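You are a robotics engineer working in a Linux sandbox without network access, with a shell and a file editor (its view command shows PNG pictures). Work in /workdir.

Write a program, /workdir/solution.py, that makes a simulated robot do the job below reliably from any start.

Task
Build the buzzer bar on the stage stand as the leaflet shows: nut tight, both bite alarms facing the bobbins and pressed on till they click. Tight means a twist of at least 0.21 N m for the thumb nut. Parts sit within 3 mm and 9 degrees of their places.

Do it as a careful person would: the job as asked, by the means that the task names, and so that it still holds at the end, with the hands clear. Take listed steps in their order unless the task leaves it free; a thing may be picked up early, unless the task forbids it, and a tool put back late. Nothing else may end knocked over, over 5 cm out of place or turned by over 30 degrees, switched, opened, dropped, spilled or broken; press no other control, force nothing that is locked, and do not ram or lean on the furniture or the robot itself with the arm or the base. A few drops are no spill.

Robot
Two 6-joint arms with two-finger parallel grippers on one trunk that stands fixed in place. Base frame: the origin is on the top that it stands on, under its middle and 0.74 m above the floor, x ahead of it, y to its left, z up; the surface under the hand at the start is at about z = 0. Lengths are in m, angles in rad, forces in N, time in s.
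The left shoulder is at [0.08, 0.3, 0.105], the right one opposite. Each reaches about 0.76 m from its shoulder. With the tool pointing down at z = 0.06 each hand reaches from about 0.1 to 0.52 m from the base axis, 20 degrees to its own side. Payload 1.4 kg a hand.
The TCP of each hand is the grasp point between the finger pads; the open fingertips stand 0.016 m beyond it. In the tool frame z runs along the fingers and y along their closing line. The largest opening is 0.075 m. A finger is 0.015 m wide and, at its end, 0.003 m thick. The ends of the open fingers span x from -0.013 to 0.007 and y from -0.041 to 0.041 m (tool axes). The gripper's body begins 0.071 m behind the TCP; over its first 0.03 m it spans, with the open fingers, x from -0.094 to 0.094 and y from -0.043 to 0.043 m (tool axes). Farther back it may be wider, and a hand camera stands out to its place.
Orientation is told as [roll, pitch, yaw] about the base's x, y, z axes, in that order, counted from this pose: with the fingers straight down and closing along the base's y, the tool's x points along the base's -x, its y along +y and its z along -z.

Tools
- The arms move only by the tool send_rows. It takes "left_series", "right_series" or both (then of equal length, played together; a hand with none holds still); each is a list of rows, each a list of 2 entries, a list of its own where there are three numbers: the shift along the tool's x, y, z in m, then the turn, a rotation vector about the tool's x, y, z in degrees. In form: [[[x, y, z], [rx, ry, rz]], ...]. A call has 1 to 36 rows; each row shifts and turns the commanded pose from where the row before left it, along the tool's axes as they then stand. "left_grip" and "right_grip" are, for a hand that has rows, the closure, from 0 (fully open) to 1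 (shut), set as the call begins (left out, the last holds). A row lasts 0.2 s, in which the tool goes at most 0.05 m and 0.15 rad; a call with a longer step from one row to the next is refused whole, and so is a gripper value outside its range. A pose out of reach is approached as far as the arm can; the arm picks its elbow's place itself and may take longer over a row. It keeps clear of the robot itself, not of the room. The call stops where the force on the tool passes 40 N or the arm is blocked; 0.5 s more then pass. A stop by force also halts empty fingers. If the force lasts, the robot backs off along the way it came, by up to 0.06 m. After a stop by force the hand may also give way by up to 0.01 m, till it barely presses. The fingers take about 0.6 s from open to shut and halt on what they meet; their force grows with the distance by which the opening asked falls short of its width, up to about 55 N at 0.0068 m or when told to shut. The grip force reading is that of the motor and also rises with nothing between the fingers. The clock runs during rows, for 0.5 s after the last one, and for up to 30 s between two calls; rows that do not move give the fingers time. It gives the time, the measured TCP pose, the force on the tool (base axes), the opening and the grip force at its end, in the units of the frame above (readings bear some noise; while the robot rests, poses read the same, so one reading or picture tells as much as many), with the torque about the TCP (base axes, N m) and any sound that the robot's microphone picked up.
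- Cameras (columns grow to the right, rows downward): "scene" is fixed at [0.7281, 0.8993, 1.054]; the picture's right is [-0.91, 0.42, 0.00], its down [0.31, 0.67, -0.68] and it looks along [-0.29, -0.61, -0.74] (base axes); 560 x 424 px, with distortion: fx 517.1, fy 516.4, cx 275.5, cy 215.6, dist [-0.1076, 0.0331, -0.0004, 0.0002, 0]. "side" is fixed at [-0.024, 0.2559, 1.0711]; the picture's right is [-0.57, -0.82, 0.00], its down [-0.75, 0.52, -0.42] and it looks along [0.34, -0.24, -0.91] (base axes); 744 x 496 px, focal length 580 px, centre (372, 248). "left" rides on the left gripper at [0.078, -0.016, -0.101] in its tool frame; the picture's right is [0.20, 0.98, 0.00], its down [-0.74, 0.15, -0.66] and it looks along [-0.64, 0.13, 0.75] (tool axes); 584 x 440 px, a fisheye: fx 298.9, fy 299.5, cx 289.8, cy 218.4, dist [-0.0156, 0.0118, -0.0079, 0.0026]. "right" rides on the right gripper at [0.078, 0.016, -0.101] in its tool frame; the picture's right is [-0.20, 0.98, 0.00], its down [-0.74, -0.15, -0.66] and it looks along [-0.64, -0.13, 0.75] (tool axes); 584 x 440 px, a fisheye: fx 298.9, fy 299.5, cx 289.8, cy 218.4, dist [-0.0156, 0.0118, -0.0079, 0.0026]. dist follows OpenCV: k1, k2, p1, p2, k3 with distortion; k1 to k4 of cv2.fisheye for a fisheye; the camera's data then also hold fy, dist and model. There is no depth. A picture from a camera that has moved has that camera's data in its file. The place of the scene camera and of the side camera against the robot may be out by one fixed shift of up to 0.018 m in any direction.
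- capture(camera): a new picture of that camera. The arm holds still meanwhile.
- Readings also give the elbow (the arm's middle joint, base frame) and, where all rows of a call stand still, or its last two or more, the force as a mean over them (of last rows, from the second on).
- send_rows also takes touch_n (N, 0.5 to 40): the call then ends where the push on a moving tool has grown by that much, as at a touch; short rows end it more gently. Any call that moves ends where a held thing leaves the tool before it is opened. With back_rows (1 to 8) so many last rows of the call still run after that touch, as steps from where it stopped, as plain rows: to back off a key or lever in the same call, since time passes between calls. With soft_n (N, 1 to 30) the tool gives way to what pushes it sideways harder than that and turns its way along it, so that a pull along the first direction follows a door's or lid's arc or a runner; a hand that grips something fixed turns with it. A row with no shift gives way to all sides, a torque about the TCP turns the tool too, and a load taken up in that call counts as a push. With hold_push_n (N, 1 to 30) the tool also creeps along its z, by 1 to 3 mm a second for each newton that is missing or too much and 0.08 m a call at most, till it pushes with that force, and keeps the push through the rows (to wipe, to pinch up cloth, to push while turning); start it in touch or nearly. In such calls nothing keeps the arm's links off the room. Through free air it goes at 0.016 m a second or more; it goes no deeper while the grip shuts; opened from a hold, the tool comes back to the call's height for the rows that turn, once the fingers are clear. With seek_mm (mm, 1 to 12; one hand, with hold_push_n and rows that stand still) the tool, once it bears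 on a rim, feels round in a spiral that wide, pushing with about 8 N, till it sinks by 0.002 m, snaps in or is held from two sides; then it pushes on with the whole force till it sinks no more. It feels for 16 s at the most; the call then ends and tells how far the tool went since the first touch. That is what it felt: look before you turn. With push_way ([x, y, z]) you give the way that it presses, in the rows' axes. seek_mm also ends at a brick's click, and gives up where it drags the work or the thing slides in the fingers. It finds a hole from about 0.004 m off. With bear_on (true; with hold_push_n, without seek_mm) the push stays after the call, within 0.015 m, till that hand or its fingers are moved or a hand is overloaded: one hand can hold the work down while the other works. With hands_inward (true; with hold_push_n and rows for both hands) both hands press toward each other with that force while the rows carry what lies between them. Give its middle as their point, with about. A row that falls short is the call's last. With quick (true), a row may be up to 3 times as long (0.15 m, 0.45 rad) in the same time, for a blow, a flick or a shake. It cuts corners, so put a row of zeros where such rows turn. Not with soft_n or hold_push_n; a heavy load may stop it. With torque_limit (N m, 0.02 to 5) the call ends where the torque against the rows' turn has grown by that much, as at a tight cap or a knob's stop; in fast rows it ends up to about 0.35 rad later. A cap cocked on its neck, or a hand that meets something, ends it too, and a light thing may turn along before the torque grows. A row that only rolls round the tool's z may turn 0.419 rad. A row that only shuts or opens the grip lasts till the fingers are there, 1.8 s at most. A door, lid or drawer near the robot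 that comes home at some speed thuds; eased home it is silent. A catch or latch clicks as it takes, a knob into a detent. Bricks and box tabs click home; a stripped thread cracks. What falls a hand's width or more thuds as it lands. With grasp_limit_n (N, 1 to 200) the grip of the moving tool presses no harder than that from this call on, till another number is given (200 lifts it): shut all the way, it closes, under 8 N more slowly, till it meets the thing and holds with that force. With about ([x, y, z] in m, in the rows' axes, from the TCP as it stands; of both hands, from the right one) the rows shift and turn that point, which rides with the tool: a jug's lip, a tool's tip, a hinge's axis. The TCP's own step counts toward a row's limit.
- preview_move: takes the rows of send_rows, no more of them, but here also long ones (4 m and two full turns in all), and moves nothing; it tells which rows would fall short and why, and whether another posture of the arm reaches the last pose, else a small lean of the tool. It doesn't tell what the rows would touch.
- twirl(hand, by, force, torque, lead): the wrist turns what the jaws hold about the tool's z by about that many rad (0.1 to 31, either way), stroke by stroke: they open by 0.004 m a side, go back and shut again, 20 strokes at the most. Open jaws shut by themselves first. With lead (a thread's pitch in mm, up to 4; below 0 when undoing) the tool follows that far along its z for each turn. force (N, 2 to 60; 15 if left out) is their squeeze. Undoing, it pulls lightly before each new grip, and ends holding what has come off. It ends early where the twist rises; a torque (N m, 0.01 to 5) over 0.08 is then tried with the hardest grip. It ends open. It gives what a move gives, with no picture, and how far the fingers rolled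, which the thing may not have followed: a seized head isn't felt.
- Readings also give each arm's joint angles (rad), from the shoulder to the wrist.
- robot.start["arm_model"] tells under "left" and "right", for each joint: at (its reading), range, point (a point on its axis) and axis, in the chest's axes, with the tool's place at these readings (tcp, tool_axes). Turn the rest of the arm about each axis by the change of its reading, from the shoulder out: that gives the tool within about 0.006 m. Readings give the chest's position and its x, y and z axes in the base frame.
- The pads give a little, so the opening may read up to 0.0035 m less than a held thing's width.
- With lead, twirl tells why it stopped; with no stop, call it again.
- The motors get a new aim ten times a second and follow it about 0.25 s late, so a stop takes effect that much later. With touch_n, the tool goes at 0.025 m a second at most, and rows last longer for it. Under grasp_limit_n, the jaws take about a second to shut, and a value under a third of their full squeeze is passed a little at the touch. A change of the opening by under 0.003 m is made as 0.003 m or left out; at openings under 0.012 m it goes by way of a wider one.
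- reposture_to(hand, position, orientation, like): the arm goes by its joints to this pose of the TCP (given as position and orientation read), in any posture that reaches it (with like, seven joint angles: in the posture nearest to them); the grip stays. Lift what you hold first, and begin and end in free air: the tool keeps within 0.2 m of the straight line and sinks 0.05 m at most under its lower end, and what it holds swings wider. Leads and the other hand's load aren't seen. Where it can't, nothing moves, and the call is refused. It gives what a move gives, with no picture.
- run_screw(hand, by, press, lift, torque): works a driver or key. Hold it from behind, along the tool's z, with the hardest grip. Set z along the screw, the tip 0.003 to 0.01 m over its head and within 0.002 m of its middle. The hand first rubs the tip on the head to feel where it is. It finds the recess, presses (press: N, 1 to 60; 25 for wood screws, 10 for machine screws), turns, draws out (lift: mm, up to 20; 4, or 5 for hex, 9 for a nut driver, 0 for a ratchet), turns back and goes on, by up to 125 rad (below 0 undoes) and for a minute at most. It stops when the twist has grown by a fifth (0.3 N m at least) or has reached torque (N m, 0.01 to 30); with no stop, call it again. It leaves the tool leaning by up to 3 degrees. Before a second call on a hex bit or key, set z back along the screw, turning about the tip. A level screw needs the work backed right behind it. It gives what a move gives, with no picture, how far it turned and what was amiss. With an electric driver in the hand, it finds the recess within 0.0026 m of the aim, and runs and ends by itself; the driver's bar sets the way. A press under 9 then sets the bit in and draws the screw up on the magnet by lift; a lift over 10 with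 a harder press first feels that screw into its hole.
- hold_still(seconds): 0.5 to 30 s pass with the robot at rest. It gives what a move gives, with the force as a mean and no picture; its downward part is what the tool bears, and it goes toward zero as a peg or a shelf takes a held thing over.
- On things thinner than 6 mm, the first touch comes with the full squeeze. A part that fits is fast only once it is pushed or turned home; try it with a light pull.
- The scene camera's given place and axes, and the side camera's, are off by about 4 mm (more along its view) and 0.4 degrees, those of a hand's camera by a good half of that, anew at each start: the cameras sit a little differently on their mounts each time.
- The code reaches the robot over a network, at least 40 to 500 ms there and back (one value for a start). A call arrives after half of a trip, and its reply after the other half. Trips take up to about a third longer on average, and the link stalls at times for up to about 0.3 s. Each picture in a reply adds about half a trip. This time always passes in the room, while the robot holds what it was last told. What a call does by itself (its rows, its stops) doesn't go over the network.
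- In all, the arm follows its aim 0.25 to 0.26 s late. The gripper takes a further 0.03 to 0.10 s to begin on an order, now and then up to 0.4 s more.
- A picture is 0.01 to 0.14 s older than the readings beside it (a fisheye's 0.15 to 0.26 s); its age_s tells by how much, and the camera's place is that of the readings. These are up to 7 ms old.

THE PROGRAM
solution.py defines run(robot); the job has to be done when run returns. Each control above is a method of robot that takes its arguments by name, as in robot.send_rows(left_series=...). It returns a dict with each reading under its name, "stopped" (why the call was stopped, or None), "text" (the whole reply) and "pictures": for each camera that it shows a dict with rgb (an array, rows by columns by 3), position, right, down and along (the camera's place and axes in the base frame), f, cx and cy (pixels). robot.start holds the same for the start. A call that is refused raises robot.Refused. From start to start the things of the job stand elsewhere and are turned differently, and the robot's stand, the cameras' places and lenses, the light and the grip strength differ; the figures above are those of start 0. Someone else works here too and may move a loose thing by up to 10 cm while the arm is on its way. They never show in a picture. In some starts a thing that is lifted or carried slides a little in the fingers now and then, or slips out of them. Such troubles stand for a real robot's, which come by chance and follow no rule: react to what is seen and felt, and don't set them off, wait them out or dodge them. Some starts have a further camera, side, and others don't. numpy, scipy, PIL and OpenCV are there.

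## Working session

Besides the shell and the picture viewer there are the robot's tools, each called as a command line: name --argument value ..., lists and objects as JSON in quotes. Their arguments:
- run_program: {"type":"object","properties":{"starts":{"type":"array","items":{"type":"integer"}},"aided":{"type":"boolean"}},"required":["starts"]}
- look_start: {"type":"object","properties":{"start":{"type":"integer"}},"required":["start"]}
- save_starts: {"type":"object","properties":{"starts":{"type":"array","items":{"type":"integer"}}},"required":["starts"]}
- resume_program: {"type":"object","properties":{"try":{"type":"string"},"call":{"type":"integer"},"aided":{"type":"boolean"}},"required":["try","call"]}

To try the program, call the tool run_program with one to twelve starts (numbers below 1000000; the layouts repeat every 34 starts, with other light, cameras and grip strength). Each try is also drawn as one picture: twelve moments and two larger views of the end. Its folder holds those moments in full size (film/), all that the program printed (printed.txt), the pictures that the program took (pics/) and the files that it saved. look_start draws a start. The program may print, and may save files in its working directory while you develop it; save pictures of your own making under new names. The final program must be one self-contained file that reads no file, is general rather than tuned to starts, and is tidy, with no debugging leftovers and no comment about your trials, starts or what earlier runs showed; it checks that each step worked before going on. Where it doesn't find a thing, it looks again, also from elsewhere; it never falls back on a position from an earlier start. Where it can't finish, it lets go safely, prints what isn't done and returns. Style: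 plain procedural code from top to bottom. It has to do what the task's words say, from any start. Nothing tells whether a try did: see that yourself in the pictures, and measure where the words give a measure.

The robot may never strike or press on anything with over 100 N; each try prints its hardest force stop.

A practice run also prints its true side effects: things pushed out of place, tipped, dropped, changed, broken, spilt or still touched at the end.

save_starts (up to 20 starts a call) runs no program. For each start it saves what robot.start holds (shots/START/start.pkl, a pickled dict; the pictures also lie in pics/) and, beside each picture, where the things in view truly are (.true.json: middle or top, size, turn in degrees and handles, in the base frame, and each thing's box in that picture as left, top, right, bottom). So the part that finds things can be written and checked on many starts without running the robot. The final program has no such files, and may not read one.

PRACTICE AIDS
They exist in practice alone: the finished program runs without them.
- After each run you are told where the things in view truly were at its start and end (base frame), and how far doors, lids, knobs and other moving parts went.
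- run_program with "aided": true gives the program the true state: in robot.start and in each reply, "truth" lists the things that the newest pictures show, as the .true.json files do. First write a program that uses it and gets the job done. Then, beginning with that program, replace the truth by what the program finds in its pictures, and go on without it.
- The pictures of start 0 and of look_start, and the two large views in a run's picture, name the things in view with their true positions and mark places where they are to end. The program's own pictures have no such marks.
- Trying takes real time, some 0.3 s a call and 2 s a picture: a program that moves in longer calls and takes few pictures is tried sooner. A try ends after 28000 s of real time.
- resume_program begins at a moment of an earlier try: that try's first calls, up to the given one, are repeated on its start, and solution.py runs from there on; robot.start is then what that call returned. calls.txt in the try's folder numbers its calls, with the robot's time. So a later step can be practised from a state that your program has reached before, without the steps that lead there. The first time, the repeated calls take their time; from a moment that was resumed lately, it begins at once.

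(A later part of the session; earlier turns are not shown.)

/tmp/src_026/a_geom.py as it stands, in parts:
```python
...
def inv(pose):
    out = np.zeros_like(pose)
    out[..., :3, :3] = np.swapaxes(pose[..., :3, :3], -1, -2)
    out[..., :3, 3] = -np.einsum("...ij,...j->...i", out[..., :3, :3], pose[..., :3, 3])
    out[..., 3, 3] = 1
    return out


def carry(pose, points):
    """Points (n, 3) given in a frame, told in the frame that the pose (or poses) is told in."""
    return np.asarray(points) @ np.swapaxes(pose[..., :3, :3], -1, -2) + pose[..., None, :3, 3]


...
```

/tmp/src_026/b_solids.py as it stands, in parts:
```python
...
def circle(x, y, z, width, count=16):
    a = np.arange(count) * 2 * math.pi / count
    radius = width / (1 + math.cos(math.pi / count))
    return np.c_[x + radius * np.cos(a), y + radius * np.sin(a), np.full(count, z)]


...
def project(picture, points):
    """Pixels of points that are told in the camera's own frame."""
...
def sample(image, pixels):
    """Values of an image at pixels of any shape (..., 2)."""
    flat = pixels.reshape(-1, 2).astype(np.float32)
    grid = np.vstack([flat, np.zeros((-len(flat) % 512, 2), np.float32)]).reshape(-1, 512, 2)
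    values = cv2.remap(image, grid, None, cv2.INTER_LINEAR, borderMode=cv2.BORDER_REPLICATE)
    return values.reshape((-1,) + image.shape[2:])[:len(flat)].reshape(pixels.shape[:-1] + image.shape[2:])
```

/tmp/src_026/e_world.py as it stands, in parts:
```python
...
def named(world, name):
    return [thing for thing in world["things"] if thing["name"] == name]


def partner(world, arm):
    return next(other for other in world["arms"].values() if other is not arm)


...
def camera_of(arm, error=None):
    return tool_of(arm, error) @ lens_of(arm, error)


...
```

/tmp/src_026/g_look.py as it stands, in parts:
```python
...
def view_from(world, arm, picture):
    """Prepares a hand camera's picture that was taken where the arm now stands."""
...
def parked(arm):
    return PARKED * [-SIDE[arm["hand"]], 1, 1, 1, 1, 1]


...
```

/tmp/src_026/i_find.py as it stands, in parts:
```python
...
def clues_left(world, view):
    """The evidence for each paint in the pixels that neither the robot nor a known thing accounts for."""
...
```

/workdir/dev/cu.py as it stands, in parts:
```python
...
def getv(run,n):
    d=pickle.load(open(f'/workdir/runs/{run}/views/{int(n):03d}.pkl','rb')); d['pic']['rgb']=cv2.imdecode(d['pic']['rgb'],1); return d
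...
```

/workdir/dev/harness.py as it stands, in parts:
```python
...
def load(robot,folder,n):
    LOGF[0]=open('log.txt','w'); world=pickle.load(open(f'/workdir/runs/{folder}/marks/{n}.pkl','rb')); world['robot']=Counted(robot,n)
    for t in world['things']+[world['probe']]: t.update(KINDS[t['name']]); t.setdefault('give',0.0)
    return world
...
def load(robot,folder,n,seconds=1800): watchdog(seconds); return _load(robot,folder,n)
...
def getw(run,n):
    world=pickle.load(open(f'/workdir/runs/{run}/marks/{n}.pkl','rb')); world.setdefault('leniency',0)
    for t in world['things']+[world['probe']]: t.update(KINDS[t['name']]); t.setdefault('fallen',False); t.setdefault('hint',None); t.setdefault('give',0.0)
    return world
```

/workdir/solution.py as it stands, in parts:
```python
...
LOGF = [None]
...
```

```bash
cd /workdir; cat dev/cu.py | head -30; cat dev/rank.py; cat dev/ed.py dev/build.py; ls runs | tail -45 | tr '\n' ' '
```

```text
# close-ups: cu.py run name view... [-h half] [-n px] [-p plain]
import sys; sys.path.insert(0,'/workdir/dev')
from harness import *
import view as V, hand0
def getv(run,n):
    d=pickle.load(open(f'/workdir/runs/{run}/views/{int(n):03d}.pkl','rb')); d['pic']['rgb']=cv2.imdecode(d['pic']['rgb'],1); return d
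def closeups(run,name,n,half=None,px=400,near=None):
    d=getv(run,n); p=d['pic']; Ci=inv(d['C'])
    T=[(nm,Ci@P) for nm,P,_,_ in d['things']]
    at=d['tool'][:3,3] if near is None else np.array(near)
    P=min((P for nm,P,_,_ in d['things'] if nm==name),key=lambda P:np.linalg.norm(P[:3,3]-at)); sh=KINDS[name]['shape']
    im,warp=hand0.closeup(p,carry(Ci@P,[sh['centre']])[0],half or sh['size']*1.3,px,up=d['C'][2,:3])
    plain=im.copy(); H=[(s,Ci@Q) for s,Q in hand_bodies(d['hand'],d['tool'],d['opening'])]
    for nm,Q in T:
        if nm!='leaflet': hand0.draw(im,p,KINDS[nm]['shape'],Q,[(KINDS[m]['shape'],R) for m,R in T if R is not Q],warp,(0,255,0) if nm==name else (255,0,255))
    cv2.putText(plain,str(n),(4,14),0,0.5,(255,255,0))
    return plain,im
if __name__=='__main__':
    a=sys.argv[1:]; o={}
    while a[-2:-1] and a[-2].startswith('-'): o[a[-2]]=float(a[-1]); a=a[:-2]
    R=[closeups(a[0],a[1],n,o.get('-h'),int(o.get('-n',400))) for n in a[2:]]
    V.save(V.grid([r[0] for r in R]+[r[1] for r in R],len(R)))
# all offers at each re-finding in some runs
from refind import *
import re
LOGF[0]=open('/dev/null','w'); R=[]
for f in sorted(sum((glob.glob(f'/workdir/runs/{r}*/log.txt') for r in sys.argv[2:]),[])):
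    run=f.split('/')[3]; n=0; seen={}; M=marks(run)
    if not M: continue
    for line in open(f):
        m=re.match(r'look (\d+)',line)
        if m: n=int(m[1])
        m=re.match(r'found ([a-z ]+) \[',line)
        if m and n>4 and m[1] not in('leaflet','stand','peg block'):
            name=m[1]
            try: d=getv(run,n-1)
            except Exception: continue
            if sum(x[0]==name for x in d['things'])<(2 if name in PAIRS else 1): continue
            d=getv(run,n)
            if len(d['things'])<12: continue
            at=np.array(re.match(r'found [a-z ]+ \[([^\]]*)\]',line)[1].split(),float)
            w=getw(run,M[0]); pool=list(d['things'])
            for t in w['things']:
                k=next((k for k,x in enumerate(pool) if x[0]==t['name']),None)
                if k is None: t.update(pose=None,sure=False)
                else: nm,P,sure,_=pool.pop(k); t.update(pose=P,holder=None,sure=sure,seat=None)
            arm=w['arms'][d['hand']]; arm['opening']=d['opening']; arm['load']=None; partner(w,arm)['q']=parked(partner(w,arm)); partner(w,arm)['load']=None
            lost=min((t for t in named(w,name) if t['pose'] is not None),key=lambda t:np.linalg.norm(t['pose'][:2,3]-at[:2])); lost['sure']=False
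            view=view_from(w,arm,d['pic']); D=camera_of(arm)@inv(d['C'])
            for t in w['things']:
                if t['pose'] is not None: t['pose']=D@t['pose']
            clues=clues_left(w,view); out=[]
            for rest in range(len(KINDS[name]['rests'])):
                for (mark_,place),propped in itertools.product(candidates(w,view,clues,name,rest),(False,True)):
                    fit=try_place(w,view,name,rest,place,propped) if mark_>0.33 else None
                    margin=clarity(name,mark_,fit,0)-0.06*propped
                    if margin>-0.14 and stands_free(w,view,clues,KINDS[name]['shape'],fit['pose']):
                        out.append(dict(rest=rest,propped=propped,mark=mark_,margin=margin,share=fit['share'],agr=fit['agreement'],facing=fit['facing'],step=np.linalg.norm(fit['step']),pose=fit['pose'],rank=(margin>0)+mark_+fit['share']+0.2*fit['facing']-0.06*(rest>=KINDS[name]['steady'])-0.1*propped))
            out.sort(key=lambda o:-o['rank']); R.append((run,n,name,out)); best={}
            for o in out: best.setdefault((o['rest'],o['propped']),o)
            print(run,n,name,re.findall(r'\] (\[.*?\])',line)[0],re.findall('step=(.*)}',line)[0],' | '.join(f"r{o['rest']}{'p'*o['propped']} {o['rank']:.2f} m{o['mark']:.2f} s{o['share']:.2f} t{o['step']:.1f}" for o in list(best.values())[:4]),flush=True)
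pickle.dump(R,open(sys.argv[1],'wb'))
import re
def sub(f,a,b):
    f='/workdir/src/'+f.removesuffix('.py')+'.py'; s=open(f).read(); assert s.count(a)==1,(f,a[:60],s.count(a)); open(f,'w').write(s.replace(a,b))
def fn(f,name,text):
    "replace (or with text='' delete) a top-level function"
    f='/workdir/src/'+f.removesuffix('.py')+'.py'; s=open(f).read()
    m=re.search(r'^def '+name+r'\(.*?(?=^\n\n\S|\Z)',s,re.S|re.M); assert m,(f,name)
    open(f,'w').write(s[:m.start()]+text.lstrip('\n')+s[m.end():] if text else s[:m.start()]+s[m.end():].lstrip('\n'))
# src -> solution.py; "log" keeps the dev logging (not for the final program); further args are extra tails
import glob,re,sys,ast
text=open('/workdir/src/0_head.txt').read()+''.join(open(f).read() for f in sorted(glob.glob('/workdir/src/[a-x]_*.py')))
clean=re.sub(r'^ *(LOG|LOGVIEW|MARK)\(.*\n','',text,flags=re.M)
names=[n.name for n in ast.parse(clean).body if isinstance(n,ast.FunctionDef)]
print(len(clean.split('\n')),'lines; unused:',[n for n in names if len(re.findall(r'\b'+n+r'\b',clean))<2 and n!='run'],'twice:',{n for n in names if names.count(n)>1},'longest',max(map(len,clean.split('\n'))))
out=text+''.join(open('/workdir/dev/'+f).read() for f in ['devtail.txt']+sys.argv[2:]) if sys.argv[1:2]==['log'] else clean
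ast.parse(out); open('/workdir/solution.py','w').write(out)
019_start134 020_start110 020_start111 020_start112 020_start113 020_start114 020_start115 020_start116 020_start117 020_start118 020_start119 020_start121 020_start122 021_start111 022_start111 023_start111 024_start111 025_start157 025_start158 025_start159 025_start160 025_start161 025_start162 025_start163 025_start164 025_start165 025_start166 025_start167 025_start169 026_start136 026_start137 026_start138 026_start139 026_start140 026_start141 026_start142 026_start143 026_start144 026_start145 026_start146 026_start147 027_start143 028_start143 029_start143 030_start143 
```

```bash
cd /workdir; cat > dev/ring.py <<'E'
# share of table in a ring round each thing at the look that found it
from cu import *
import re
LOGF[0]=open('/dev/null','w')
def ring_share(view,clues,shape,pose,more):
    camera=camera_of(view['arm']); points=carry(camera@pose,shape['points'])[:,:2]; middle=(points.min(0)+points.max(0))/2
    ring=circle(*middle,0,2*(np.linalg.norm(points-middle,axis=1).max()+more),48)
    px=project(view['picture'],carry(inv(camera),ring))
    marks=sample(clues[0],px)*(sample(view['free'],px)>1)
    return (marks>0).sum(),(marks<0).sum()
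for f in sorted(sum((glob.glob(f'/workdir/runs/{r}*/log.txt') for r in sys.argv[1:]),[])):
    run=f.split('/')[3]; M=marks(run); finds={}
    if not M: continue
    for line in open(f):
        m=re.match(r'look (\d+)',line)
        if m: n=int(m[1])
        m=re.match(r'found ([a-z ]+) \[([^\]]*)\]',line)
        if m and n>2 and m[1]!='leaflet': finds.setdefault(n,[]).append((m[1],np.array(m[2].split(),float)))
    w0=getw(run,M[0]); out=[]
    for n,fs in list(finds.items())[:14]:
        d=getv(run,n); w=getw(run,M[0]); pool=list(d['things'])
        for t in w['things']:
            k=next((k for k,x in enumerate(pool) if x[0]==t['name']),None)
            if k is None: t.update(pose=None,sure=False)
            else: nm,P,sure,_=pool.pop(k); t.update(pose=P,holder=None,sure=sure,seat=None)
        arm=w['arms'][d['hand']]; arm['opening']=d['opening']; arm['load']=None; partner(w,arm)['q']=parked(partner(w,arm)); partner(w,arm)['load']=None
        view=view_from(w,arm,d['pic']); D=camera_of(arm)@inv(d['C'])
        for t in w['things']:
            if t['pose'] is not None: t['pose']=D@t['pose']
        mine=[min((t for t in named(w,name) if t['pose'] is not None),key=lambda t:np.linalg.norm(t['pose'][:2,3]-at[:2])) for name,at in fs]
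        for t in mine: t['sure']=False
        for t,(name,at) in zip(mine,fs):
            clues=clues_left(w,view); a,b=ring_share(view,clues,t['shape'],inv(camera_of(arm))@t['pose'],0.012); t['sure']=True
            out.append(a/(a+b+1e-9))
            if a<3*b or a<8: print(run,n,name,at,a,b,flush=True)
    print(run,len(out),np.percentile(out,[10,50]),flush=True)
E
cd dev; timeout 570 python3 ring.py 026 025_start15 025_start160 025_start161 020_start111 2>&1 | tail -90
```

```text
020_start111 3 red alarm [0.566 0.053 3.016] 33 15
020_start111 67 arm [ 0.6    0.659 -3.29 ] 4 25
020_start111 15 [0.718 0.933]
025_start157 3 red alarm [0.365 0.082 2.667] 16 10
025_start157 3 blue alarm [ 0.373 -0.147  2.16 ] 27 20
025_start157 5 red bobbin [0.346 0.128 1.068] 25 14
025_start157 15 [0.626 0.937]
025_start158 3 red alarm [0.41  0.164 1.692] 35 13
025_start158 3 blue alarm [ 0.287 -0.048  1.122] 15 10
025_start158 3 blue bobbin [ 0.441 -0.138 -1.073] 34 14
025_start158 26 peg block [ 0.183  0.324 -0.787] 6 33
025_start158 15 [0.643 0.857]
025_start159 3 red bobbin [ 0.489  0.133 -2.792] 21 15
025_start159 13 [0.792 0.896]
025_start160 3 peg block [0.708 0.29  0.736] 35 13
025_start160 3 nut [ 0.39  -0.181  1.169] 23 9
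025_start160 6 blue bobbin [ 0.15   0.051 -1.675] 33 15
025_start160 13 [0.721 0.854]
025_start161 3 stand [0.359 0.128 0.899] 27 11
025_start161 13 [0.75  0.828]
026_start136 3 blue alarm [ 0.439 -0.076  0.134] 31 11
026_start136 3 blue bobbin [ 0.437  0.005 -1.359] 21 14
026_start136 78 peg block [ 0.48   0.526 -0.415] 0 26
026_start136 16 [0.669 0.852]
026_start137 3 red alarm [0.38  0.111 0.382] 31 17
026_start137 4 stand [ 0.372 -0.001  1.519] 30 11
026_start137 13 [0.74  0.875]
026_start138 5 nut [ 0.254 -0.116 -2.789] 26 22
026_start138 6 blue alarm [ 0.196 -0.084  0.22 ] 16 8
026_start138 10 ears [0.122 0.202 2.407] 22 10
026_start138 13 [0.671 0.917]
026_start139 3 stand [ 0.341  0.018 -2.368] 26 10
026_start139 4 red alarm [ 0.611  0.033 -2.643] 33 15
026_start139 14 [0.741 0.9  ]
026_start140 3 red alarm [0.327 0.319 1.269] 28 11
026_start140 3 nut [ 0.55  -0.058 -0.569] 33 15
026_start140 4 blue alarm [ 0.464 -0.388 -2.733] 23 25
026_start140 4 blue bobbin [ 0.356 -0.355  2.8  ] 30 18
026_start140 13 [0.637 0.846]
026_start141 3 ears [0.398 0.139 2.31 ] 27 21
026_start141 3 blue alarm [ 0.424  0.194 -2.217] 17 20
026_start141 3 blue bobbin [0.417 0.264 2.991] 25 13
026_start141 7 red bobbin [0.169 0.479 1.659] 20 28
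026_start141 7 arm [ 0.178  0.291 -2.461] 11 21
026_start141 122 peg block [ 0.003 -0.108 -3.344] 12 8
026_start141 148 blue alarm [ 0.393 -0.086 -2.775] 35 13
026_start141 156 blue alarm [ 0.367 -0.067 -2.397] 24 24
026_start141 16 [0.438 0.753]
026_start142 3 stand [ 0.401  0.151 -2.434] 28 16
026_start142 3 nut [ 0.388 -0.06  -2.803] 35 13
026_start142 3 blue bobbin [0.322 0.056 2.251] 22 9
026_start142 4 red alarm [ 0.633  0.143 -2.365] 23 16
026_start142 6 blue alarm [0.123 0.126 2.58 ] 25 9
026_start142 14 [0.658 0.827]
026_start143 3 ears [0.435 0.036 2.787] 33 15
026_start143 3 red alarm [0.615 0.241 0.097] 30 18
026_start143 29 nut [ 0.483 -0.069  2.61 ] 26 9
026_start143 19 [0.732 0.851]
026_start144 3 bar [ 0.426  0.038 -2.262] 28 16
026_start144 5 blue bobbin [ 0.235 -0.078 -2.091] 31 17
026_start144 10 blue alarm [ 0.232  0.033 -2.827] 19 22
026_start144 13 [0.638 0.937]
026_start145 3 stand [0.332 0.026 0.91 ] 23 9
026_start145 3 red alarm [0.565 0.052 3.028] 33 15
026_start145 10 ears [ 0.26  -0.126  1.335] 30 12
026_start145 17 bar [ 0.34   0.174 -0.771] 20 11
026_start145 17 blue bobbin [ 0.144  0.187 -2.415] 23 16
026_start145 14 [0.658 0.865]
026_start146 3 red bobbin [ 0.363  0.158 -2.736] 34 12
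026_start146 7 blue alarm [ 0.243 -0.233  1.724] 26 11
026_start146 13 [0.745 0.903]
026_start147 3 red bobbin [ 0.257 -0.003  0.797] 15 9
026_start147 16 arm [0.296 0.65  0.845] 14 29
026_start147 22 blue bobbin [ 0.136  0.083 -3.15 ] 30 18
026_start147 28 arm [ 0.067  0.653 -3.121] 19 17
026_start147 31 arm [ 0.009  0.664 -1.517] 9 19
026_start147 36 arm [ 0.099  0.645 -3.105] 20 24
026_start147 93 arm [ 0.117  0.643 -0.894] 7 20
026_start147 94 arm [ 0.074  0.629 -1.204] 10 30
026_start147 105 arm [ 0.074  0.645 -1.596] 8 15
026_start147 115 arm [0.13  0.631 0.774] 4 26
026_start147 121 arm [ 0.021  0.633 -1.331] 7 20
026_start147 135 arm [ 0.154  0.672 -2.691] 1 23
026_start147 141 arm [ 0.1    0.629 -1.024] 12 24
026_start147 23 [0.252 0.625]
```

```bash
cd /workdir/dev; cat cuat.py | head -20; python3 cuat.py 026_start147 0.632 -0.18 0.01 0.08 4 12 14 16; python3 - <<'E'
import glob,json,numpy as np
P=[]
for f in glob.glob('/workdir/shots/*/pics/*scene.true.json')+glob.glob('/workdir/shots/*/pics/*side.true.json'):
    d=json.load(open(f)); d=d if isinstance(d,list) else d.get('things',d)
    for t in d:
        c=t.get('centre') or t.get('middle')
        if c and 'leaflet' not in t['name']: P.append(c)
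P=np.array(P); print(len(P),P.min(0),P.max(0),np.percentile(P[:,1],[0.5,2,98,99.5]))
E
```

```text
# close-ups at a place: cuat.py run x y z half view...
from cu import *
run=sys.argv[1]; x,y,z,half=map(float,sys.argv[2:6]); out=[]
for n in sys.argv[6:]:
    d=getv(run,n); p=d['pic']; Ci=inv(d['C'])
    im,warp=hand0.closeup(p,carry(Ci,[[x,y,z]])[0],half,340,up=d['C'][2,:3]); plain=im.copy()
    T=[(nm,Ci@P) for nm,P,_,_ in d['things']]
    for nm,Q in T: hand0.draw(im,p,KINDS[nm]['shape'],Q,[(KINDS[m]['shape'],R) for m,R in T if R is not Q],warp,(0,255,0) if nm=='arm' else (255,0,255))
    cv2.putText(plain,str(n),(4,14),0,0.5,(255,255,0)); out.append((plain,im))
V.save(V.grid([r[0] for r in out]+[r[1] for r in out],len(out)))
814 [ 0.008 -0.421  0.006] [0.679 0.54  0.06 ] [-0.39  -0.356  0.434  0.495]
```

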